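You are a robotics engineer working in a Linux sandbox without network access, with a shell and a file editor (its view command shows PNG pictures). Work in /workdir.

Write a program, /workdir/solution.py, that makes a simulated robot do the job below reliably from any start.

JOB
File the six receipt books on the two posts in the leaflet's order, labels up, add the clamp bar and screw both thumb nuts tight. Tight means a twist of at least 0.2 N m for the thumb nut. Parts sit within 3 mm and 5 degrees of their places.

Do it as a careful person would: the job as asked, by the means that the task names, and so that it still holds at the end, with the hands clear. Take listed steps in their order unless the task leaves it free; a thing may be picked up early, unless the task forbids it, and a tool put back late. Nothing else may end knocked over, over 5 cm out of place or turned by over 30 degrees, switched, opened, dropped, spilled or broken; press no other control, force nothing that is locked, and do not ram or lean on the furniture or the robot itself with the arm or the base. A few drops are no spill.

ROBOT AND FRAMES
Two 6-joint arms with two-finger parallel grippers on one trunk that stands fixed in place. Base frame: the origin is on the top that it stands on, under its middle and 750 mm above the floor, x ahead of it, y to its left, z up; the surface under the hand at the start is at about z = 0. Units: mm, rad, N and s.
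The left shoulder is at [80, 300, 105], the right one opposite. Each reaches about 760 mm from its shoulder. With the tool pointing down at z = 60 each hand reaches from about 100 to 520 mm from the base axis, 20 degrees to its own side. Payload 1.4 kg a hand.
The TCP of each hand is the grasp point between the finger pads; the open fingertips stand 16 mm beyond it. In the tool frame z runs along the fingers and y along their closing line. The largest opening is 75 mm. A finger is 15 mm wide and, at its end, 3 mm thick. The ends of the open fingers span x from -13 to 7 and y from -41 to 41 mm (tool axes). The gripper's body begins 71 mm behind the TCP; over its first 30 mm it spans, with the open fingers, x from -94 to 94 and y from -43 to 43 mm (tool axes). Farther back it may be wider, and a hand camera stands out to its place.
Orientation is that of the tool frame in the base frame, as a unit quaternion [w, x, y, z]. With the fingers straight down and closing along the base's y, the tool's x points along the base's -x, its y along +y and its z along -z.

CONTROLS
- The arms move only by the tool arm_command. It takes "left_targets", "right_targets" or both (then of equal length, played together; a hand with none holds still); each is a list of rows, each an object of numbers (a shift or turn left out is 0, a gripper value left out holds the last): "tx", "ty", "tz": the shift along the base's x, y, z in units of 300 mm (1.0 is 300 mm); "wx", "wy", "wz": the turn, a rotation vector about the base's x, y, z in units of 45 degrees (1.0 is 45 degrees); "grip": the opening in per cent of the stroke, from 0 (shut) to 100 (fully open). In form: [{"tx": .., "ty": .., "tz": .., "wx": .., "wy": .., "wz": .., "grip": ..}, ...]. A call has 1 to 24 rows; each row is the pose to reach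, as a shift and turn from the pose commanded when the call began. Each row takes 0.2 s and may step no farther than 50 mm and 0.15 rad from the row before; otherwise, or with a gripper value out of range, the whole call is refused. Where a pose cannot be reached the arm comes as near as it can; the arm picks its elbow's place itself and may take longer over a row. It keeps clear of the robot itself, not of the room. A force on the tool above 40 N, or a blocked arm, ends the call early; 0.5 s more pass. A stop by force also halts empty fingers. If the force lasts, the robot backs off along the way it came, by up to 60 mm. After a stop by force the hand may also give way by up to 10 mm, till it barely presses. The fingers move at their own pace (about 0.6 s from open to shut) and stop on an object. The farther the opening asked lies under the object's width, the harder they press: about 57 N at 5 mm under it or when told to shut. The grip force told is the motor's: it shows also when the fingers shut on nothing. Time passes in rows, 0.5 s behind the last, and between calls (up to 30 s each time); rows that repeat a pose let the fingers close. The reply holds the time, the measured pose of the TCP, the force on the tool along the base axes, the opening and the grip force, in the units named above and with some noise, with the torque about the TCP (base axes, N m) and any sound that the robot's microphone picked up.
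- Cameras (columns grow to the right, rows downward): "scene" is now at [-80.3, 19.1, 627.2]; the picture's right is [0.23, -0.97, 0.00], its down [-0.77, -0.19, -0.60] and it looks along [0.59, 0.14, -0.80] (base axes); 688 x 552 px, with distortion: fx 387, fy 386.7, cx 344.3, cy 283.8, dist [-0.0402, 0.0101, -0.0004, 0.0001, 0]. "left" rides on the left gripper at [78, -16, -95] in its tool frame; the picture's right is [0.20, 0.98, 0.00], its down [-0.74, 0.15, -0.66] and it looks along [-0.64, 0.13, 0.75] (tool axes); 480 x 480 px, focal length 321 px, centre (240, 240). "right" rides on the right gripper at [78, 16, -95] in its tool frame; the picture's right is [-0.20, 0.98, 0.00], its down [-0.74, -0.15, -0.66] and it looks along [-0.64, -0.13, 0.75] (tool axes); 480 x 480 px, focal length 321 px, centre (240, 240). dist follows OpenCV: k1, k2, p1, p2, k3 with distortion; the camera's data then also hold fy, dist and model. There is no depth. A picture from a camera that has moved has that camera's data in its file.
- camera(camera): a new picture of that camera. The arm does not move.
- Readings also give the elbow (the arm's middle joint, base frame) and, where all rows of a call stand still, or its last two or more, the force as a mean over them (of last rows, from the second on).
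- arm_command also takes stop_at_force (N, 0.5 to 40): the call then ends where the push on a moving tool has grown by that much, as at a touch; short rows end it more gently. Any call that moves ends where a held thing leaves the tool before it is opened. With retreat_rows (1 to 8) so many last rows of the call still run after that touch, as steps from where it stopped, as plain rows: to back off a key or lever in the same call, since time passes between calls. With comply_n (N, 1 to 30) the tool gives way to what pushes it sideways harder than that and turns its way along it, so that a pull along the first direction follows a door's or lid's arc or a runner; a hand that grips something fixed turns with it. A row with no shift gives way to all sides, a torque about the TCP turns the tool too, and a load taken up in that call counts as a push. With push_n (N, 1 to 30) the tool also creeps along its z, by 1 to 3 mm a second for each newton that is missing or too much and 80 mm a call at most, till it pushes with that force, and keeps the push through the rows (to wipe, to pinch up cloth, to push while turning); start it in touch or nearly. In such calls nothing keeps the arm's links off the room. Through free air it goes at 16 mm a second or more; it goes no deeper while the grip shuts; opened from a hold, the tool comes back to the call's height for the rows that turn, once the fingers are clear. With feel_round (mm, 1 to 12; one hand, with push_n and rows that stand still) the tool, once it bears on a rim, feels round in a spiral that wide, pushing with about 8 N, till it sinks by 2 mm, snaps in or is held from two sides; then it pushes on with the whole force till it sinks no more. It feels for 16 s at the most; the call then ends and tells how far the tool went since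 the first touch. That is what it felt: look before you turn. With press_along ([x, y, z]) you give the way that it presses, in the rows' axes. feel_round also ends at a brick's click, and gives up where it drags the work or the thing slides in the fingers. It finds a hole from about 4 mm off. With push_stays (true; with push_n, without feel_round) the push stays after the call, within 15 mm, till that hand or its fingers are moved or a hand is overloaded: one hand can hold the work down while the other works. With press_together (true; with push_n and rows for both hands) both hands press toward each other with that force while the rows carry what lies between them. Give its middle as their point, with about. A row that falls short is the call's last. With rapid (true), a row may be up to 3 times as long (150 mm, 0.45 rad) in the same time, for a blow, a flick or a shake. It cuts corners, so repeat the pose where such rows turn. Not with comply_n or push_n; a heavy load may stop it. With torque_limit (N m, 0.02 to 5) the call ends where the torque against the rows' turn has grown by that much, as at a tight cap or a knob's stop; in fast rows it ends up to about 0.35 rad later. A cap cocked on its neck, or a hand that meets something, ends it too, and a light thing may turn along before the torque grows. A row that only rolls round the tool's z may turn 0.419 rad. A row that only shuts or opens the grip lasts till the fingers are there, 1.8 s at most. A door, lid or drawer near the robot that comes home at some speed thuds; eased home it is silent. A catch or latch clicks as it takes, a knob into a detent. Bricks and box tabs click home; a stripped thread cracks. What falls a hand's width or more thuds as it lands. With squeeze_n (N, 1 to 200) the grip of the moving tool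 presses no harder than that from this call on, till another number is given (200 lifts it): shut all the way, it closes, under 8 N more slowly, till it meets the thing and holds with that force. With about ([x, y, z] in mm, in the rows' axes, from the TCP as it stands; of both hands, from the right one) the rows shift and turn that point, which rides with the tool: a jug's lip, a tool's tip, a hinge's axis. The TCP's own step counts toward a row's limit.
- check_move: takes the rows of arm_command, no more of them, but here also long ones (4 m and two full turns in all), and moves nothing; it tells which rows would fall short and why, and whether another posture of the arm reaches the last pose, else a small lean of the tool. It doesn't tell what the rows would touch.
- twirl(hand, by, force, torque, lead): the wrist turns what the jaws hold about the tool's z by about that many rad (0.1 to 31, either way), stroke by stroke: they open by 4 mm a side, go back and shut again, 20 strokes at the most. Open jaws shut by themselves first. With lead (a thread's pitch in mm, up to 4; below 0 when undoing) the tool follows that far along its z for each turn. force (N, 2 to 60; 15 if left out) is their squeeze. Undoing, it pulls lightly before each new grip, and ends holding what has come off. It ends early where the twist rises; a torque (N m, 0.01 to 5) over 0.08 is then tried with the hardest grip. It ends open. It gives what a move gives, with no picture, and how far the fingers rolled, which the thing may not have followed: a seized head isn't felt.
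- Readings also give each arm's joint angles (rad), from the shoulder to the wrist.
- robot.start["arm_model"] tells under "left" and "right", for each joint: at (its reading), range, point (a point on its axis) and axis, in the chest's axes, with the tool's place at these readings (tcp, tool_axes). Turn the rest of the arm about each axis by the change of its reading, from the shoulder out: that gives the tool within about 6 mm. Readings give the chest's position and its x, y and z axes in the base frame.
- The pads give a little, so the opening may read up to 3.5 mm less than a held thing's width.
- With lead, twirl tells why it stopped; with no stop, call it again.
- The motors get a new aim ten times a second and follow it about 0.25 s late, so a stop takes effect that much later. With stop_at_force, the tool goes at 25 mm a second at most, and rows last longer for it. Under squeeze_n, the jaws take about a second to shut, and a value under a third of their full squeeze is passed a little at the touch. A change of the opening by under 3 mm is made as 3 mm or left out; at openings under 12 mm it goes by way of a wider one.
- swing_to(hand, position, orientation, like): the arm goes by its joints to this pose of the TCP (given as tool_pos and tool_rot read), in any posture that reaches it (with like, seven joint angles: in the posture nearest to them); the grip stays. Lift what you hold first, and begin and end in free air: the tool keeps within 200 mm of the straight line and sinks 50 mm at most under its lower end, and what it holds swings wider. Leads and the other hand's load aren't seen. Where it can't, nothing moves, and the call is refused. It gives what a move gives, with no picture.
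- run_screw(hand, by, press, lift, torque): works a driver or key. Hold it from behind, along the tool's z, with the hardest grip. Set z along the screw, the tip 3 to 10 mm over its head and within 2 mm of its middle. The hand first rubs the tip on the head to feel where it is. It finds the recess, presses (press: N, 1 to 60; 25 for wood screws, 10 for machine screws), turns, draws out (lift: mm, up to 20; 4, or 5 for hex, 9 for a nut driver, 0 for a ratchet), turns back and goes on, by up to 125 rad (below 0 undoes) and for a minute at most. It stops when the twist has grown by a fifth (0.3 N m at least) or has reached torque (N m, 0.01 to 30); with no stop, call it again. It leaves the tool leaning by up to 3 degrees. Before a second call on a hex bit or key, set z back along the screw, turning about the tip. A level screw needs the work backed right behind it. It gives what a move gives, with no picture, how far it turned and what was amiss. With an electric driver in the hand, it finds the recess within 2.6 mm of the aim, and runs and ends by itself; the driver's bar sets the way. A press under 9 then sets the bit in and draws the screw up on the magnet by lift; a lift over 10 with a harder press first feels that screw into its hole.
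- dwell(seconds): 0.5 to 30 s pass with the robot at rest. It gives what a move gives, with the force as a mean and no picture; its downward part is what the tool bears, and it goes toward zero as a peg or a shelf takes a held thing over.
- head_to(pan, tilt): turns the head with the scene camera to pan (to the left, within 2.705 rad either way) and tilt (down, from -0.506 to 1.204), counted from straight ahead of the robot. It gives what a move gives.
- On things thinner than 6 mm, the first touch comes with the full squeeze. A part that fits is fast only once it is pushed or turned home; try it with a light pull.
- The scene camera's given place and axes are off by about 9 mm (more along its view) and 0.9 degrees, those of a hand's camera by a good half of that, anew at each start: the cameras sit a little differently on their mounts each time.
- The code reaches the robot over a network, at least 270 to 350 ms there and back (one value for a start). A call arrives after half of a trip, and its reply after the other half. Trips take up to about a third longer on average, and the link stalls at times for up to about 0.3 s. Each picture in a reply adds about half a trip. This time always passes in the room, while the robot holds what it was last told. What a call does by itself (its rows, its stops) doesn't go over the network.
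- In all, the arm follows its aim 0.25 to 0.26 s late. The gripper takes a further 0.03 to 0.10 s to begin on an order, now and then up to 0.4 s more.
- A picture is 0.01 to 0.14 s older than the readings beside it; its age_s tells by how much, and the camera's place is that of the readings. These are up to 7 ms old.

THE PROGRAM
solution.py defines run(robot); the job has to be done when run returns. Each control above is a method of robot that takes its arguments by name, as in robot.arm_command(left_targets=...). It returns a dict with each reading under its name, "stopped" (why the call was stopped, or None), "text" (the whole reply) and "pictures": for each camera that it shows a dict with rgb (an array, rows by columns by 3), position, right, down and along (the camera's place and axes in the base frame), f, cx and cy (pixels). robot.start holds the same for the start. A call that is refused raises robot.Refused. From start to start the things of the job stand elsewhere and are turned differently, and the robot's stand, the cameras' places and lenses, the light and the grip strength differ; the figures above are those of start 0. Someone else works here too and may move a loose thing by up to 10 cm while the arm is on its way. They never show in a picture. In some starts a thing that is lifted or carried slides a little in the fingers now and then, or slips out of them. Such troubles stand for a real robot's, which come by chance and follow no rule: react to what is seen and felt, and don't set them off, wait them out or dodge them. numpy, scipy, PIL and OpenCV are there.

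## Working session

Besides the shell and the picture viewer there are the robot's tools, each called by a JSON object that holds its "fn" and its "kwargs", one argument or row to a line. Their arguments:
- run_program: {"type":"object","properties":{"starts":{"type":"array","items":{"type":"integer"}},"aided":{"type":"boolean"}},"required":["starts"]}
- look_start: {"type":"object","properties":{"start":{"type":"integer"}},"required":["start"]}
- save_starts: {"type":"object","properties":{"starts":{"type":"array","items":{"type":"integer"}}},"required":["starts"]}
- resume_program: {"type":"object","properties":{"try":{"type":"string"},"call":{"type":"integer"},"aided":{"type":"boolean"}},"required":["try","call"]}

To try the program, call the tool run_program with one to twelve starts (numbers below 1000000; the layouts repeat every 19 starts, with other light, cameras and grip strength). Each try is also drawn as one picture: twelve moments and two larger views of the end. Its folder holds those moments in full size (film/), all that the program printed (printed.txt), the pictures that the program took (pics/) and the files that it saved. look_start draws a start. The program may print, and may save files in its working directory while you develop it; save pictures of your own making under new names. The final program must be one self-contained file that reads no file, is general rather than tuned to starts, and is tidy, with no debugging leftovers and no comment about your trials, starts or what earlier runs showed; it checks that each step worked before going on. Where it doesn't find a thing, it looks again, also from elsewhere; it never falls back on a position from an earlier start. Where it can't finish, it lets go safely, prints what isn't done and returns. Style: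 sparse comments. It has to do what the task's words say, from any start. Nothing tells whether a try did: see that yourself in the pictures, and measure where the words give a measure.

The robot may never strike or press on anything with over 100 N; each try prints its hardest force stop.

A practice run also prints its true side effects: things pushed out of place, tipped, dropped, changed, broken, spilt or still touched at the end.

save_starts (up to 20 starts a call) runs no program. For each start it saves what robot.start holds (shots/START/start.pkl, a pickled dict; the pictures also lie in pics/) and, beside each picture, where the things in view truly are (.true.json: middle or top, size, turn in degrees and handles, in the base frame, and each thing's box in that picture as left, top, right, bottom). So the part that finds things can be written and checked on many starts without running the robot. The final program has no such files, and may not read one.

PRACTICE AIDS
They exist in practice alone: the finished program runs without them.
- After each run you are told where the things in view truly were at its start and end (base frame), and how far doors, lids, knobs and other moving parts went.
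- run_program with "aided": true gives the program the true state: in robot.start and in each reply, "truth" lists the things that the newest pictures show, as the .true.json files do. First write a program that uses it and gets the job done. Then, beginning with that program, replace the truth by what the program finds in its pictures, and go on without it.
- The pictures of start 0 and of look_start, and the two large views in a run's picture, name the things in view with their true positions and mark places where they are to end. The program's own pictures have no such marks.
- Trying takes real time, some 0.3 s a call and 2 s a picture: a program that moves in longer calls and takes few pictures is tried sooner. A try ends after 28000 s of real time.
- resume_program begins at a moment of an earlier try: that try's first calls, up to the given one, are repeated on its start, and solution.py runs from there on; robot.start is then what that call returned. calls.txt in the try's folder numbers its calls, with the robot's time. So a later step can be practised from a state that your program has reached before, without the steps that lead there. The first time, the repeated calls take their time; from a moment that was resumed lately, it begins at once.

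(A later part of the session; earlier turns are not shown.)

```bash
cd /workdir; wc -l src/*.py; cat /tmp/exp.py; for d in runs/026_start*; do echo "== $d"; grep -E "DROP|TRUTH|RESULT|FAILED" $d/debug.txt | cut -c1-200; done
```

```text
  106 src/10_geom.py
  200 src/20_arm.py
  344 src/30_vision.py
  276 src/40_parts.py
   77 src/50_calib.py
  296 src/60_desk.py
  151 src/70_plan.py
  442 src/80_job.py
 1892 total
def truth_of(job, part):
    for n, k, r in job.robot.log[::-1]:
        ts = [t for t in r.get('truth', []) if (part.kind if isinstance(part, Nut) else part.name.split()[0].lower()) in t['name']]
        if ts and n == 'camera':
            P = job.places[part][:3, 3] if part in job.places else np.zeros(3)
            t = min(ts, key=lambda t: norm(np.array(t['centre']) - P))
            return t['centre'], t['yaw'], t['tilt']
def ready(job, part, first=False):
    for attempt in range(4):
        try:
            if attempt or not first: job.recover()
            for _ in range(5):
                job.locate(part)
                log('TRUTH', part.name, truth_of(job, part), 'seen', round(deg(tilt_of(job.places[part]))), show(job.places[part]))
                plan, at_once = job.plan(part)
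                log(part.name, plan.arm.side, round(plan.cost, 1), plan.grasp.tool[:3, 3], plan.grasp.tool[:3, 2], 'direct' if at_once else 'RELAY')
                job.pick(part, plan)
                if at_once: return plan.arm
                job.lay_down(plan.arm, part)
        except Failed as f:
            log('FAILED', part.name, f)
    return None
def run(robot):
    robot = Rec(robot)
    try:
        job = Job(robot); job.prepare(); checkpoint(job)
        for part, drops in ((job.nuts[0], ((35, 0), (55, 75))), (job.nuts[1], ((70, 60),)), (job.bar, ((90, 0),)), (BOOKS[1], ((100, 12),))):
            arm = ready(job, part, True)
            for height, lean in drops:
                if arm is None: break
                try:
                    T = job.spot_for(arm, part, arm.held[part], [])[1] if lean or part is job.bar else arm.pose
                    out = unit(np.r_[T[:2, 3] - arm.foot, 0])
                    T = moved(T, np.r_[0, 0, height + 12 - T[2, 3], np.cross(out, Z) * rad(lean)])
                    job.travel(arm, arm.reach(raised(T, 20))); arm.glide(T)
                except Exception as f: log('no move', f)
                log('DROP', part.name, show(arm.pose @ arm.held[part]))
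                arm.grip(arm.opening + 14); arm.note(robot.dwell(seconds=2))
                job.let_go(arm, part)
                arm = ready(job, part)
                log('RESULT', part.name, height, lean, arm is not None); checkpoint(job)
            if arm is not None:
                with suppress(Failed): job.lay_down(arm, part)
            if now() > 900: break
        job.stand_back(); log('END')
    except Exception:
        log(traceback.format_exc()); print(traceback.format_exc()[-300:])
    finally:
        robot.save()
def now(): return _LOG['robot'].now
== runs/026_start228
  46   97.2 TRUTH first thumb nut ([435.0, -197.0, 16.0], -151.0, 0) seen 1 (433.3,-198.9,6.5) yaw -16.7 up [0.5  0.37]
  59  118.8 DROP first thumb nut (431.7,-200.9,32.3) yaw -16.6 up [0.49 0.27]
  72  146.8 TRUTH first thumb nut ([433.0, -199.0, 16.0], -151.0, 0) seen 1 (431.0,-200.3,6.1) yaw -4.3 up [0.43 0.76]
  82  162.1 RESULT first thumb nut 35 0 True
  82  162.1 DROP first thumb nut (430.2,-202.1,37.1) yaw -4.2 up [0.28 0.37]
  95  191.8 TRUTH first thumb nut ([430.0, -200.0, 16.0], -153.0, 0) seen 1 (428.7,-201.7,6.6) yaw -2.6 up [0.39 0.57]
 106  210.6 RESULT first thumb nut 55 75 True
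 111  222.6 TRUTH second thumb nut ([337.0, -266.0, 10.0], -176.0, 43) seen 44 (335.7,-263.7,4.3) yaw -23.7 up [ -9.85 -38.57]
 122  243.4 DROP second thumb nut (332.0,-263.1,34.8) yaw -104.5 up [ -9.16 -37.44]
 135  272.1 TRUTH second thumb nut ([335.0, -267.0, 10.0], -177.0, 43) seen 44 (333.7,-263.2,4.6) yaw -14.1 up [ -9.91 -38.55]
 146  292.4 RESULT second thumb nut 70 60 True
 161  323.9 TRUTH clamp bar ([452.0, 255.0, 17.0], -69.0, 13) seen 9 (449.2,257.4,7.2) yaw 111.0 up [ 9.07 -2.01]
 174  347.4 DROP clamp bar (399.8,200.4,76.6) yaw -179.7 up [-0.43 -0.27]
 186  370.9 TRUTH clamp bar ([396.0, 208.0, 10.0], 11.0, 0) seen 0 (395.8,210.9,-0.5) yaw 11.2 up [ 0.07 -0.19]
 197  390.6 RESULT clamp bar 90 0 True
 206  406.5 TRUTH February book ([367.0, 340.0, 14.0], -94.0, 0) seen 0 (366.5,342.8,7.9) yaw -94.1 up [-0.02  0.01]
 219  431.6 FAILED February book stopped in row 4 (left hand): the held thing left the tool; the commanded pose is now the measured one
 230  453.2 TRUTH February book ([363.0, 340.0, 14.0], -95.0, 0) seen 1 (364.0,342.4,8.7) yaw -94.8 up [-0.64  0.27]
 243  477.0 DROP February book (444.4,139.3,94.0) yaw -90.4 up [-11.07   4.32]
 256  503.3 TRUTH February book ([441.0, 135.0, 6.0], -92.0, 0) seen 1 (444.3,136.8,1.4) yaw -91.5 up [-0.46  0.3 ]
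 267  520.2 RESULT February book 100 12 True
== runs/026_start229
  47   98.5 TRUTH first thumb nut ([419.0, -108.0, 10.0], 125.0, 48) seen 48 (422.8,-112.4,7.0) yaw 172.4 up [-2.81 42.34]
  60  123.8 DROP first thumb nut (425.3,-111.6,34.5) yaw 93.4 up [-2.42 42.05]
  74  155.4 TRUTH first thumb nut ([423.0, -130.0, 20.0], -179.0, 90) seen 89 (426.3,-122.4,20.1) yaw 1.4 up [  1.38 -57.28]
  79  171.6 FAILED first thumb nut it is not where it was
  89  194.3 TRUTH first thumb nut ([423.0, -130.0, 20.0], -179.0, 90) seen 90 (425.7,-122.0,20.9) yaw 1.1 up [  1.08 -57.28]
  94  209.8 FAILED first thumb nut it is not where it was
 112  255.1 TRUTH first thumb nut ([423.0, -130.0, 20.0], -179.0, 90) seen 90 (426.9,-122.1,19.9) yaw 1.0 up [  1.06 -57.28]
 117  270.9 FAILED first thumb nut it is not where it was
 127  293.6 TRUTH first thumb nut ([423.0, -130.0, 20.0], -179.0, 90) seen 89 (426.1,-122.3,20.3) yaw 1.2 up [  1.22 -57.28]
 132  309.5 FAILED first thumb nut it is not where it was
 132  309.5 RESULT first thumb nut 35 0 False
 136  319.8 TRUTH second thumb nut ([502.0, -291.0, 16.0], -28.0, 0) seen 1 (504.1,-290.8,7.5) yaw -5.2 up [0.62 0.65]
 147  339.9 DROP second thumb nut (504.7,-292.4,36.6) yaw -5.1 up [1.02 0.56]
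 159  368.2 TRUTH second thumb nut ([499.0, -292.0, 16.0], -27.0, 0) seen 1 (501.9,-292.5,7.9) yaw -175.3 up [0.33 0.79]
 170  387.6 RESULT second thumb nut 70 60 True
 188  419.8 TRUTH clamp bar ([508.0, 277.0, 18.0], -93.0, 0) seen 0 (509.6,277.3,7.5) yaw 87.4 up [-0.18  0.21]
 201  449.0 DROP clamp bar (238.8,59.9,77.5) yaw 120.0 up [-0.11  0.08]
 213  473.8 TRUTH clamp bar ([236.0, 63.0, 10.0], -55.0, 0) seen 1 (233.8,63.1,3.7) yaw 125.9 up [0.84 0.58]
 224  494.1 RESULT clamp bar 90 0 True
 229  504.7 TRUTH February book ([426.0, 300.0, 14.0], -92.0, 0) seen 0 (429.2,300.0,7.9) yaw -91.3 up [-0.02  0.08]
 242  534.3 DROP February book (301.3,-23.9,96.3) yaw -120.4 up [-7.24  9.39]
 256  565.0 TRUTH February book ([298.0, -24.0, 6.0], -123.0, 0) seen 1 (301.9,-25.9,3.8) yaw -122.5 up [0.65 0.37]
 269  596.5 RESULT February book 100 12 True
== runs/026_start230
  46  102.0 TRUTH first thumb nut ([467.0, -75.0, 16.0], 42.0, 0) seen 0 (464.3,-74.8,7.0) yaw -20.6 up [0.13 0.11]
  62  139.2 DROP first thumb nut (466.7,-73.8,22.2) yaw -20.8 up [-0.38  2.33]
  76  171.7 TRUTH first thumb nut ([471.0, -60.0, 12.0], -10.0, 90) seen 93 (468.2,-67.0,10.1) yaw 169.0 up [11.17 56.14]
 100  224.1 TRUTH first thumb nut ([235.0, 59.0, 8.0], -23.0, 0) seen 1 (236.4,59.4,1.6) yaw 15.1 up [0.43 0.61]
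 111  245.4 RESULT first thumb nut 35 0 True
 111  245.4 DROP first thumb nut (235.7,60.4,33.1) yaw 15.1 up [ 0.58 -1.06]
 124  274.9 TRUTH first thumb nut ([235.0, 59.0, 8.0], -22.0, 0) seen 1 (235.6,59.3,1.5) yaw -3.5 up [0.61 0.11]
 135  296.1 RESULT first thumb nut 55 75 True
 147  324.0 TRUTH second thumb nut ([468.0, -224.0, 16.0], 162.0, 0) seen 0 (463.4,-224.4,7.4) yaw -152.2 up [-0.15  0.41]
 158  343.7 DROP second thumb nut (461.0,-226.0,38.1) yaw -152.3 up [1.9  1.61]
 171  375.3 TRUTH second thumb nut ([465.0, -224.0, 16.0], 163.0, 0) seen 0 (460.6,-224.5,7.6) yaw 6.2 up [0.34 0.32]
 182  395.2 RESULT second thumb nut 70 60 True
 193  424.7 TRUTH clamp bar ([455.0, 309.0, 16.0], 79.0, 16) seen 15 (452.0,310.3,6.4) yaw 78.9 up [14.73  0.34]
 206  454.6 DROP clamp bar (299.7,40.5,75.5) yaw -0.2 up [0.3  0.13]
 218  481.1 TRUTH clamp bar ([300.0, 42.0, 10.0], -3.0, 0) seen 1 (299.6,42.9,0.9) yaw -2.4 up [0.13 1.26]
 229  502.1 RESULT clamp bar 90 0 True
 234  513.1 TRUTH February book ([361.0, 340.0, 14.0], -89.0, 0) seen 0 (362.2,343.2,7.9) yaw -89.3 up [-0.09  0.01]
 248  546.3 DROP February book (161.6,116.7,91.0) yaw 59.3 up [-5.95 10.47]
 261  572.3 TRUTH February book ([163.0, 115.0, 6.0], 58.0, 0) seen 1 (160.8,117.9,1.5) yaw 58.4 up [-0.38  1.44]
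 272  590.3 RESULT February book 100 12 True
== runs/026_start232
  46  102.1 TRUTH first thumb nut ([462.0, -172.0, 11.0], 173.0, 54) seen 54 (462.1,-176.8,6.2) yaw -169.8 up [-5.45 45.79]
  56  124.7 FAILED first thumb nut stopped in row 4 (right hand): the held thing left the tool; the commanded pose is now the measured one
  68  150.4 TRUTH first thumb nut ([463.0, -171.0, 9.0], -174.0, 11) seen 11 (461.8,-170.9,1.8) yaw -173.2 up [ 0.25 11.06]
  81  174.2 DROP first thumb nut (463.7,-172.8,29.0) yaw 88.6 up [ 0.51 11.24]
  94  202.1 TRUTH first thumb nut ([472.0, -187.0, 20.0], -173.0, 90) seen 90 (470.1,-177.1,19.3) yaw 7.3 up [  7.27 -56.83]
 120  260.3 TRUTH first thumb nut ([235.0, -54.0, 8.0], -142.0, 0) seen 0 (233.8,-53.4,0.0) yaw -5.6 up [ 0.19 -0.42]
 131  278.6 RESULT first thumb nut 35 0 True
 131  278.6 DROP first thumb nut (233.2,-57.1,30.0) yaw -5.7 up [0.29 1.2 ]
 144  308.8 TRUTH first thumb nut ([217.0, -85.0, 8.0], 83.0, 180) seen 179 (215.6,-84.7,15.4) yaw 0.8 up [-0.53  0.21]
 172  365.2 TRUTH first thumb nut ([204.0, 6.0, 12.0], 152.0, 90) seen 89 (208.2,11.6,13.4) yaw -28.0 up [-26.9  -50.58]
 201  435.7 TRUTH first thumb nut ([259.0, 1.0, 10.0], -151.0, 43) seen 46 (252.4,1.9,3.7) yaw 79.6 up [41.    1.43]
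 233  501.1 TRUTH first thumb nut ([215.0, 0.0, 8.0], -158.0, 0) seen 0 (214.5,0.5,0.9) yaw -0.9 up [ 0.06 -0.32]
 244  519.6 RESULT first thumb nut 55 75 True
 253  539.0 TRUTH second thumb nut ([457.0, -267.0, 16.0], -175.0, 0) seen 3 (457.0,-266.0,6.8) yaw 172.6 up [ 3.06 -0.04]
 267  567.5 DROP second thumb nut (207.9,-24.5,73.1) yaw -121.7 up [-22.82 -43.99]
 280  596.1 TRUTH second thumb nut ([287.0, 28.0, 12.0], -28.0, 90) seen 91 (285.2,21.0,12.7) yaw 152.3 up [26.55 50.77]
 297  632.2 FAILED second thumb nut the fingers missed it
 309  662.8 TRUTH second thumb nut ([263.0, -7.0, 8.0], -90.0, 0) seen 1 (261.5,-6.7,0.4) yaw -76.1 up [-0.72  1.3 ]
 320  682.9 RESULT second thumb nut 70 60 True
 331  708.9 TRUTH clamp bar ([457.0, 264.0, 17.0], 40.0, 8) seen 10 (456.2,262.0,6.9) yaw 40.3 up [ 9.58 -2.4 ]
 344  735.3 DROP clamp bar (297.6,120.8,78.0) yaw 0.6 up [-0.04 -0.42]
 356  760.7 TRUTH clamp bar ([291.0, 121.0, 10.0], 1.0, 0) seen 0 (290.9,120.5,-0.4) yaw 0.6 up [-0.07 -0.07]
 369  795.3 FAILED clamp bar stopped in row 4 (right hand): the held thing left the tool; the commanded pose is now the measured one
 380  822.4 TRUTH clamp bar ([287.0, 118.0, 10.0], 7.0, 0) seen 1 (287.6,117.2,-0.5) yaw 6.5 up [-0.38  1.09]
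 394  856.7 FAILED clamp bar it slipped
 405  883.5 TRUTH clamp bar ([285.0, 113.0, 10.0], 6.0, 0) seen 94 (275.5,123.5,9.0) yaw 6.1 up [  6.01 -56.81]
 429  918.9 FAILED clamp bar it slipped
 439  942.1 TRUTH clamp bar ([287.0, 113.0, 10.0], 6.0, 0) seen 96 (287.0,124.3,7.4) yaw 6.2 up [  6.02 -56.68]
 463  976.4 FAILED clamp bar it slipped
 463  976.4 RESULT clamp bar 90 0 False
== runs/026_start234
  46   98.3 TRUTH first thumb nut ([515.0, -241.0, 8.0], 155.0, 0) seen 0 (515.6,-240.6,-0.2) yaw 18.5 up [0.06 0.22]
  59  122.4 DROP first thumb nut (512.9,-241.1,28.7) yaw 18.3 up [0.56 0.1 ]
  71  149.0 TRUTH first thumb nut ([513.0, -240.0, 8.0], 156.0, 0) seen 1 (512.4,-239.0,0.6) yaw 12.2 up [0.57 0.42]
  81  166.9 RESULT first thumb nut 35 0 True
  81  166.9 DROP first thumb nut (506.7,-238.5,24.5) yaw 12.2 up [0.59 0.83]
  93  194.0 TRUTH first thumb nut ([520.0, -236.0, 12.0], 102.0, 90) seen 90 (513.4,-236.8,11.5) yaw 102.0 up [56.04 11.95]
 115  244.5 TRUTH first thumb nut ([231.0, -57.0, 8.0], 158.0, 0) seen 1 (231.1,-56.8,3.0) yaw 89.1 up [ 0.49 -0.46]
 126  264.5 RESULT first thumb nut 55 75 True
 135  284.5 TRUTH second thumb nut ([513.0, -277.0, 10.0], -3.0, 43) seen 48 (509.3,-276.2,2.0) yaw 87.9 up [41.83  7.08]
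 157  332.0 TRUTH second thumb nut ([297.0, -113.0, 8.0], -8.0, 0) seen 2 (298.2,-112.7,1.4) yaw -132.5 up [1.04 1.97]
 168  350.6 DROP second thumb nut (297.5,-114.2,33.1) yaw -132.8 up [0.66 0.36]
 181  378.7 TRUTH second thumb nut ([296.0, -114.0, 8.0], -12.0, 0) seen 1 (297.0,-113.8,1.5) yaw 2.7 up [ 0.73 -0.12]
 192  396.3 RESULT second thumb nut 70 60 True
 202  419.8 TRUTH clamp bar ([481.0, 184.0, 18.0], -92.0, 0) seen 1 (480.8,183.9,7.9) yaw 87.9 up [-0.86 -0.2 ]
 215  448.4 DROP clamp bar (198.4,40.6,77.4) yaw 30.9 up [-0.16  0.17]
 228  475.5 TRUTH clamp bar ([198.0, 43.0, 10.0], -146.0, 0) seen 1 (198.2,42.9,1.3) yaw 34.3 up [0.34 0.52]
 245  508.6 RESULT clamp bar 90 0 True
 250  518.7 TRUTH February book ([416.0, 187.0, 14.0], -94.0, 0) seen 0 (417.9,188.4,8.0) yaw -94.0 up [-0.06 -0.05]
 269  554.5 DROP February book (141.7,16.2,93.1) yaw 89.8 up [-2.91 11.25]
 290  585.2 TRUTH February book ([144.0, 12.0, 6.0], 88.0, 0) seen 1 (141.5,12.9,3.5) yaw 88.2 up [ 0.81 -0.82]
 311  618.7 RESULT February book 100 12 True
== runs/026_start235
  46  101.2 TRUTH first thumb nut ([511.0, -263.0, 16.0], -96.0, 0) seen 1 (511.5,-261.6,7.8) yaw -3.3 up [0.94 0.61]
  59  125.8 DROP first thumb nut (511.8,-261.6,33.0) yaw -3.2 up [-0.27  0.87]
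  71  152.7 TRUTH first thumb nut ([509.0, -264.0, 16.0], -96.0, 0) seen 1 (509.4,-262.0,8.1) yaw -0.7 up [0.86 0.71]
  82  173.7 RESULT first thumb nut 35 0 True
  82  173.7 DROP first thumb nut (509.2,-263.7,36.5) yaw -0.6 up [0.14 0.1 ]
  94  201.6 TRUTH first thumb nut ([507.0, -266.0, 16.0], -97.0, 0) seen 1 (507.8,-263.7,8.2) yaw 3.8 up [0.86 0.63]
 104  219.3 RESULT first thumb nut 55 75 True
 114  245.2 TRUTH second thumb nut ([503.0, -332.0, 16.0], -96.0, 0) seen 1 (504.9,-331.5,7.3) yaw -7.7 up [0.55 0.46]
 126  271.1 DROP second thumb nut (250.7,-50.9,102.1) yaw 66.1 up [-29.83 -39.79]
 139  299.6 TRUTH second thumb nut ([304.0, 95.0, 8.0], -157.0, 0) seen 0 (302.7,96.4,1.5) yaw -165.9 up [0.23 0.38]
 153  334.6 RESULT second thumb nut 70 60 True
 164  362.8 TRUTH clamp bar ([513.0, 130.0, 8.0], -109.0, 99) seen 101 (504.0,132.4,8.0) yaw 71.4 up [ 53.32 -17.82]
 197  423.4 TRUTH clamp bar ([169.0, 20.0, 10.0], 116.0, 0) seen 0 (167.6,20.3,3.2) yaw 115.8 up [0.07 0.25]
 221  467.9 DROP clamp bar (300.0,-122.9,78.3) yaw -0.4 up [0.04 0.56]
 234  493.5 TRUTH clamp bar ([296.0, -121.0, 10.0], -1.0, 0) seen 0 (296.3,-122.5,0.5) yaw -0.2 up [ 0.06 -0.44]
 245  512.8 RESULT clamp bar 90 0 True
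 250  524.7 TRUTH February book ([411.0, 181.0, 14.0], -113.0, 0) seen 0 (411.7,182.5,7.3) yaw -112.8 up [ 0.1  -0.02]
 265  558.4 DROP February book (260.2,57.9,93.5) yaw -179.5 up [-7.34  9.48]
 278  586.2 TRUTH February book ([260.0, 59.0, 6.0], -179.0, 0) seen 1 (259.6,57.8,2.4) yaw -179.1 up [0.96 1.04]
 292  618.0 RESULT February book 100 12 True
== runs/026_start237
  46   99.6 TRUTH first thumb nut ([463.0, -97.0, 16.0], 84.0, 0) seen 1 (463.9,-97.9,8.7) yaw -142.6 up [0.35 0.94]
  62  136.6 DROP first thumb nut (466.8,-96.3,24.5) yaw -142.6 up [ 0.17 -0.  ]
  76  168.5 TRUTH first thumb nut ([463.0, -94.0, 16.0], 82.0, 0) seen 1 (463.4,-95.0,9.0) yaw 7.2 up [ 0.62 -0.06]
  90  202.2 RESULT first thumb nut 35 0 True
  90  202.2 DROP first thumb nut (464.4,-96.6,47.1) yaw 7.2 up [-0.6  -0.08]
 104  235.5 TRUTH first thumb nut ([461.0, -94.0, 16.0], 82.0, 0) seen 0 (461.2,-94.7,9.2) yaw -4.5 up [0.06 0.11]
 118  269.2 RESULT first thumb nut 55 75 True
 129  299.4 TRUTH second thumb nut ([445.0, -275.0, 8.0], 33.0, 0) seen 1 (445.2,-276.1,0.7) yaw -4.0 up [-0.23  0.73]
 140  318.2 DROP second thumb nut (443.3,-277.3,30.0) yaw -4.2 up [0.37 0.65]
 152  346.2 TRUTH second thumb nut ([443.0, -276.0, 8.0], 33.0, 0) seen 1 (442.5,-276.6,0.8) yaw 3.9 up [0.15 0.92]
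 163  365.9 RESULT second thumb nut 70 60 True
 174  394.9 TRUTH clamp bar ([440.0, 350.0, 18.0], -90.0, 0) seen 1 (441.1,350.5,8.1) yaw 89.6 up [-0.01 -0.58]
 188  426.5 DROP clamp bar (179.0,39.2,79.1) yaw -0.7 up [0.  0.3]
 231  519.9 TRUTH clamp bar ([177.0, 54.0, 8.0], 177.0, 99) seen 107 (196.7,66.9,12.6) yaw -4.1 up [ -4.59 -54.59]
 242  529.5 FAILED clamp bar no hand can take it
 281  624.0 TRUTH clamp bar ([177.0, 54.0, 8.0], 177.0, 99) seen 96 (187.6,42.8,11.0) yaw 175.8 up [ 3.86 56.88]
 299  633.2 FAILED clamp bar no hand can take it
 336  732.4 TRUTH clamp bar ([177.0, 54.0, 8.0], 177.0, 99) seen 96 (203.4,41.9,10.2) yaw 176.2 up [ 3.76 56.82]
 350  742.1 FAILED clamp bar no hand can take it
 388  826.7 TRUTH clamp bar ([177.0, 54.0, 8.0], 177.0, 99) seen 97 (188.1,42.8,9.5) yaw 176.1 up [ 3.68 56.79]
 406  836.6 FAILED clamp bar no hand can take it
 406  836.6 RESULT clamp bar 90 0 False
 406  836.6 TRUTH February book ([355.0, 367.0, 14.0], 101.0, 0) seen 0 (353.2,368.8,8.2) yaw 100.7 up [ 0.02 -0.06]
 420  870.9 DROP February book (443.1,16.3,92.6) yaw 0.3 up [-9.93  6.94]
 433  897.7 TRUTH February book ([442.0, 14.0, 6.0], 1.0, 0) seen 1 (443.3,15.9,4.4) yaw 0.7 up [0.81 0.5 ]
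 444  917.4 RESULT February book 100 12 True
== runs/026_start239
  46   96.8 TRUTH first thumb nut ([455.0, -189.0, 16.0], 88.0, 0) seen 1 (452.8,-190.7,6.3) yaw 4.8 up [0.88 0.72]
  71  156.8 TRUTH first thumb nut ([201.0, 42.0, 8.0], 4.0, 0) seen 1 (201.2,40.9,1.1) yaw 5.5 up [0.64 0.52]
  84  180.0 DROP first thumb nut (201.5,40.7,28.9) yaw 5.9 up [ 0.77 -0.1 ]
  96  205.6 TRUTH first thumb nut ([224.0, 33.0, 8.0], 137.0, 180) seen 179 (224.8,32.4,16.0) yaw -0.8 up [-0.77  0.02]
 129  258.0 TRUTH first thumb nut ([295.0, 120.0, 12.0], 89.0, 90) seen 90 (289.1,119.3,11.4) yaw 89.4 up [57.29 -0.61]
 154  303.7 TRUTH first thumb nut ([227.0, 59.0, 8.0], 113.0, 0) seen 1 (228.2,58.4,1.3) yaw 3.1 up [0.91 0.33]
 165  324.3 RESULT first thumb nut 35 0 True
 165  324.3 DROP first thumb nut (227.3,59.7,33.0) yaw 3.1 up [ 0.91 -0.6 ]
 177  350.6 TRUTH first thumb nut ([228.0, 60.0, 8.0], 114.0, 0) seen 1 (227.8,58.6,0.8) yaw -9.9 up [0.65 0.52]
 188  370.1 RESULT first thumb nut 55 75 True
 199  395.2 TRUTH second thumb nut ([463.0, -85.0, 16.0], 103.0, 0) seen 1 (461.4,-86.0,7.1) yaw -0.4 up [1.28 0.55]
 210  413.8 DROP second thumb nut (459.6,-89.8,35.9) yaw -0.3 up [0.35 0.74]
 224  446.3 TRUTH second thumb nut ([459.0, -88.0, 16.0], 111.0, 0) seen 1 (458.0,-88.7,6.9) yaw 0.2 up [1.02 0.64]
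 235  465.5 RESULT second thumb nut 70 60 True
 251  495.5 TRUTH clamp bar ([371.0, 278.0, 8.0], -1.0, 99) seen 104 (410.8,280.2,10.3) yaw 179.1 up [ 0.97 55.47]
 269  532.1 FAILED clamp bar out of reach
 278  551.4 TRUTH clamp bar ([270.0, 241.0, 10.0], -45.0, 0) seen 0 (271.0,240.9,-1.0) yaw 134.9 up [0.04 0.3 ]
 291  575.2 DROP clamp bar (239.8,139.3,79.9) yaw 89.8 up [-0.15  0.13]
 303  599.2 TRUTH clamp bar ([245.0, 141.0, 10.0], -84.0, 0) seen 1 (245.5,140.9,-0.4) yaw 95.9 up [0.69 0.04]
 314  616.5 RESULT clamp bar 90 0 True
 319  626.5 TRUTH February book ([414.0, 401.0, 14.0], -89.0, 0) seen 0 (418.7,403.3,8.0) yaw -89.0 up [-0.09 -0.13]
 337  660.0 DROP February book (181.2,136.9,93.9) yaw -120.4 up [-7.34  9.57]
 350  681.6 TRUTH February book ([178.0, 138.0, 6.0], -121.0, 0) seen 1 (179.6,136.5,1.5) yaw -121.1 up [-0.52  0.33]
 361  703.5 RESULT February book 100 12 True
== runs/026_start240
  46   99.0 TRUTH first thumb nut ([412.0, -328.0, 9.0], -119.0, 12) seen 12 (410.2,-328.6,-0.0) yaw 12.3 up [  0.91 -11.87]
  59  121.9 DROP first thumb nut (406.7,-329.0,30.3) yaw -85.7 up [  0.68 -10.61]
  71  147.4 TRUTH first thumb nut ([412.0, -328.0, 9.0], -132.0, 11) seen 12 (410.4,-328.8,-0.4) yaw 12.3 up [  0.91 -11.53]
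  82  167.0 RESULT first thumb nut 35 0 True
  82  167.0 DROP first thumb nut (407.4,-328.9,31.7) yaw -85.6 up [ 0.99 -9.81]
  94  193.1 TRUTH first thumb nut ([409.0, -328.0, 9.0], -132.0, 11) seen 11 (407.2,-328.3,-0.1) yaw 15.0 up [  0.9  -11.18]
 105  212.7 RESULT first thumb nut 55 75 True
 117  236.2 TRUTH second thumb nut ([491.0, -319.0, 16.0], 117.0, 0) seen 1 (489.7,-320.5,5.6) yaw -0.9 up [0.64 0.14]
 128  255.4 DROP second thumb nut (489.1,-321.1,35.5) yaw -0.8 up [-0.2  -0.56]
 140  283.6 TRUTH second thumb nut ([494.0, -345.0, 8.0], -111.0, 180) seen 179 (492.8,-346.5,13.0) yaw 1.1 up [-0.7  -0.27]
 151  291.1 FAILED second thumb nut no hand can take it
 158  308.1 TRUTH second thumb nut ([494.0, -345.0, 8.0], -111.0, 180) seen 179 (492.9,-346.0,12.7) yaw 1.0 up [-0.98 -0.52]
 169  315.1 FAILED second thumb nut no hand can take it
 176  332.1 TRUTH second thumb nut ([494.0, -345.0, 8.0], -111.0, 180) seen 179 (492.9,-346.3,12.7) yaw 3.1 up [-0.62 -0.3 ]
 187  339.1 FAILED second thumb nut no hand can take it
 194  356.0 TRUTH second thumb nut ([494.0, -345.0, 8.0], -111.0, 180) seen 179 (492.9,-346.1,12.7) yaw -1.9 up [-0.72 -0.19]
 205  362.9 FAILED second thumb nut no hand can take it
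 205  362.9 RESULT second thumb nut 70 60 False
 209  375.8 TRUTH clamp bar ([491.0, 278.0, 15.0], -86.0, 19) seen 19 (488.7,278.9,5.7) yaw 93.4 up [18.43 -1.97]
 222  403.9 DROP clamp bar (239.2,80.7,77.3) yaw 120.5 up [-0.47  0.16]
 234  430.0 TRUTH clamp bar ([284.0, 98.0, 10.0], -84.0, 180) seen 102 (300.6,101.8,-1.2) yaw -84.1 up [-55.68  -5.52]
 242  449.6 FAILED clamp bar it is not where it was
 298  557.5 TRUTH clamp bar ([284.0, 98.0, 10.0], -84.0, 180) seen 108 (388.1,78.8,19.2) yaw 4.2 up [  4.22 -54.28]
 313  578.7 FAILED clamp bar it is not where it was
 363  689.8 TRUTH clamp bar ([284.0, 98.0, 10.0], -84.0, 180) seen 102 (331.6,74.1,12.2) yaw 4.3 up [  4.18 -55.89]
 377  711.2 FAILED clamp bar it is not where it was
 393  753.8 TRUTH clamp bar ([284.0, 98.0, 10.0], -84.0, 180) seen 102 (300.7,103.0,-1.8) yaw -84.0 up [-55.72  -5.61]
 399  771.5 FAILED clamp bar it is not where it was
 399  771.5 RESULT clamp bar 90 0 False
 399  771.5 TRUTH February book ([400.0, 308.0, 14.0], -97.0, 0) seen 0 (402.1,310.6,8.0) yaw -96.9 up [-0.02  0.03]
 412  800.5 DROP February book (202.8,77.0,95.4) yaw -120.5 up [-6.71 10.04]
 425  827.5 TRUTH February book ([199.0, 77.0, 6.0], -121.0, 0) seen 1 (201.5,77.4,2.6) yaw -121.5 up [-0.72  0.63]
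 435  842.8 RESULT February book 100 12 True
== runs/026_start241
  46   99.2 TRUTH first thumb nut ([457.0, -234.0, 16.0], 32.0, 0) seen 1 (457.0,-234.3,9.2) yaw 5.3 up [0.41 0.34]
  59  120.9 DROP first thumb nut (459.0,-233.9,33.3) yaw 5.2 up [-0.71 -0.01]
  71  145.8 TRUTH first thumb nut ([457.0, -234.0, 16.0], 30.0, 0) seen 0 (457.5,-233.8,9.3) yaw -64.5 up [ 0.1  -0.19]
  82  164.3 RESULT first thumb nut 35 0 True
  82  164.3 DROP first thumb nut (457.3,-234.5,40.2) yaw -64.6 up [0.52 0.12]
  94  189.3 TRUTH first thumb nut ([457.0, -235.0, 16.0], 30.0, 0) seen 1 (456.9,-233.7,9.2) yaw 4.1 up [0.45 0.22]
 105  208.4 RESULT first thumb nut 55 75 True
 114  228.5 TRUTH second thumb nut ([489.0, -382.0, 16.0], -71.0, 0) seen 2 (489.0,-382.7,9.5) yaw 162.3 up [1.07 1.14]
 128  255.9 DROP second thumb nut (251.8,-44.1,73.8) yaw -113.0 up [-29.42 -39.95]
 141  282.9 TRUTH second thumb nut ([301.0, -61.0, 12.0], 156.0, 90) seen 90 (304.9,-53.0,14.2) yaw -23.8 up [-23.13 -52.42]
 169  333.8 TRUTH second thumb nut ([259.0, -80.0, 8.0], -51.0, 0) seen 0 (260.2,-79.3,2.3) yaw -5.0 up [-0.12 -0.2 ]
 180  352.3 RESULT second thumb nut 70 60 True
 191  376.9 TRUTH clamp bar ([499.0, 102.0, 16.0], -78.0, 16) seen 15 (497.7,101.6,5.0) yaw 102.4 up [14.85 -0.42]
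 204  401.5 DROP clamp bar (238.2,61.1,80.3) yaw -179.7 up [ 0.22 -0.38]
 216  426.9 TRUTH clamp bar ([235.0, 59.0, 10.0], 6.0, 0) seen 3 (236.6,59.3,0.7) yaw 6.0 up [ 0.38 -3.47]
 230  458.1 RESULT clamp bar 90 0 True
 235  467.4 TRUTH February book ([486.0, 215.0, 14.0], -169.0, 0) seen 0 (487.5,214.5,7.6) yaw -168.7 up [0.37 0.11]
 252  499.2 FAILED February book stopped in row 9 (left hand): the held thing left the tool; the commanded pose is now the measured one
 262  521.0 TRUTH February book ([414.0, 126.0, 21.0], -168.0, 15) seen 15 (415.5,126.1,14.4) yaw -168.1 up [  4.05 -14.63]
 275  552.6 FAILED February book stopped in row 4 (right hand): the held thing left the tool; the commanded pose is now the measured one
 286  577.7 TRUTH February book ([412.0, 125.0, 20.0], -167.0, 15) seen 15 (412.9,124.9,14.0) yaw -167.6 up [  3.99 -14.29]
 302  614.1 DROP February book (200.9,-116.4,98.8) yaw 179.2 up [ -5.31 -10.51]
 315  638.8 TRUTH February book ([199.0, -115.0, 6.0], 179.0, 0) seen 2 (198.8,-117.4,2.1) yaw 179.0 up [1.45 0.57]
 326  656.7 RESULT February book 100 12 True
== runs/026_start244
  55  103.5 TRUTH first thumb nut ([421.0, -427.0, 11.0], 173.0, 49) seen 48 (420.0,-423.6,6.3) yaw 0.3 up [  0.74 -42.72]
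  68  125.4 DROP first thumb nut (421.2,-423.1,34.1) yaw -88.4 up [  0.11 -42.5 ]
  80  147.8 TRUTH first thumb nut ([421.0, -427.0, 11.0], 161.0, 60) seen 54 (421.9,-422.7,7.7) yaw -5.6 up [ -7.13 -45.89]
  91  167.3 RESULT first thumb nut 35 0 True
  91  167.3 DROP first thumb nut (418.9,-421.3,38.4) yaw -100.1 up [ -5.89 -48.46]
 103  190.6 TRUTH first thumb nut ([404.0, -427.0, 10.0], -122.0, 48) seen 48 (403.2,-422.9,6.0) yaw -5.1 up [  0.46 -42.7 ]
 114  209.8 RESULT first thumb nut 55 75 True
 125  237.4 TRUTH second thumb nut ([518.0, -252.0, 9.0], -15.0, 12) seen 12 (516.1,-252.6,1.5) yaw 85.4 up [11.77  0.01]
 136  256.0 DROP second thumb nut (517.3,-255.2,36.0) yaw 0.0 up [12.21  0.57]
 148  281.9 TRUTH second thumb nut ([482.0, -256.0, 16.0], -153.0, 180) seen 180 (480.9,-256.5,22.8) yaw 4.1 up [ 0.17 -0.25]
 150  288.4 FAILED second thumb nut no hand can take it
 157  301.0 TRUTH second thumb nut ([482.0, -256.0, 16.0], -153.0, 180) seen 180 (480.9,-256.7,22.3) yaw -7.2 up [ 0.04 -0.31]
 159  307.5 FAILED second thumb nut no hand can take it
 166  320.2 TRUTH second thumb nut ([482.0, -256.0, 16.0], -153.0, 180) seen 180 (480.8,-256.5,22.8) yaw 2.8 up [ 0.05 -0.11]
 168  326.6 FAILED second thumb nut no hand can take it
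 175  339.3 TRUTH second thumb nut ([482.0, -256.0, 16.0], -153.0, 180) seen 180 (480.9,-256.5,22.8) yaw -4.7 up [ 0.1  -0.42]
 177  345.8 FAILED second thumb nut no hand can take it
 177  345.8 RESULT second thumb nut 70 60 False
 182  357.6 TRUTH clamp bar ([524.0, 151.0, 16.0], -95.0, 20) seen 19 (522.3,149.3,6.6) yaw 85.0 up [18.86  1.58]
 196  387.2 DROP clamp bar (178.1,40.1,79.9) yaw 90.2 up [0.03 0.32]
 212  417.1 TRUTH clamp bar ([179.0, 42.0, 10.0], -90.0, 0) seen 3 (178.4,45.1,2.2) yaw 90.5 up [-2.93  0.01]
 230  451.1 RESULT clamp bar 90 0 True
 235  462.0 TRUTH February book ([429.0, 198.0, 14.0], -86.0, 0) seen 0 (432.0,200.1,8.0) yaw -86.1 up [ 0.   -0.09]
 249  493.7 DROP February book (425.4,199.0,38.6) yaw -86.3 up [ 1.31 -0.58]
 262  523.0 TRUTH February book ([426.0, 199.0, 14.0], -86.0, 0) seen 0 (428.4,200.0,8.1) yaw -86.3 up [-0.06 -0.4 ]
 273  540.7 RESULT February book 100 12 True
== runs/026_start246
  45   97.4 TRUTH first thumb nut ([516.0, -223.0, 8.0], -32.0, 0) seen 2 (514.4,-224.3,-0.1) yaw 143.1 up [-0.41  1.57]
  72  163.2 TRUTH first thumb nut ([183.0, 22.0, 8.0], -157.0, 0) seen 2 (182.4,20.0,4.5) yaw 13.2 up [0.56 1.48]
  86  187.8 DROP first thumb nut (182.9,22.3,28.5) yaw 13.4 up [0.57 0.65]
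  99  216.5 TRUTH first thumb nut ([182.0, 23.0, 8.0], -156.0, 0) seen 2 (181.8,21.3,4.4) yaw 4.2 up [1.1  1.38]
 111  237.5 RESULT first thumb nut 35 0 True
 111  237.5 DROP first thumb nut (181.8,24.5,35.6) yaw 4.3 up [ 0.45 -0.41]
 124  266.5 TRUTH first thumb nut ([182.0, 25.0, 8.0], -155.0, 0) seen 2 (181.8,23.3,4.2) yaw 10.6 up [0.81 1.36]
 136  287.9 RESULT first thumb nut 55 75 True
 147  314.5 TRUTH second thumb nut ([479.0, -11.0, 8.0], -130.0, 0) seen 1 (477.8,-12.0,1.1) yaw -5.8 up [0.06 0.64]
 162  352.6 DROP second thumb nut (315.0,109.6,87.1) yaw 18.2 up [-39.29  28.88]
 175  381.1 TRUTH second thumb nut ([400.0, 60.0, 8.0], -85.0, 0) seen 1 (400.2,58.9,2.3) yaw -179.2 up [-0.09  1.23]
 186  398.9 RESULT second thumb nut 70 60 True
 195  420.0 TRUTH clamp bar ([518.0, 391.0, 18.0], -99.0, 0) seen 1 (517.4,391.5,7.4) yaw 81.3 up [-0.34 -0.58]
 209  453.1 DROP clamp bar (179.5,21.1,82.1) yaw 0.7 up [0.02 0.1 ]
 248  529.0 TRUTH clamp bar ([177.0, 63.0, 8.0], 172.0, 99) seen 106 (174.7,51.8,9.4) yaw 171.8 up [ 7.99 54.63]
 280  587.0 TRUTH clamp bar ([255.0, 159.0, 10.0], 94.0, 0) seen 2 (253.2,158.0,0.8) yaw 94.7 up [2.   0.82]
 291  605.1 RESULT clamp bar 90 0 True
 296  616.4 TRUTH February book ([455.0, 401.0, 14.0], -101.0, 0) seen 0 (454.6,401.8,7.9) yaw -101.0 up [-0.13  0.12]
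 311  649.4 DROP February book (200.9,117.2,92.6) yaw -179.6 up [-7.18  9.32]
 323  671.6 TRUTH February book ([201.0, 120.0, 6.0], -179.0, 0) seen 2 (199.5,115.7,4.0) yaw -179.1 up [1.24 2.09]
 334  692.2 RESULT February book 100 12 True
```

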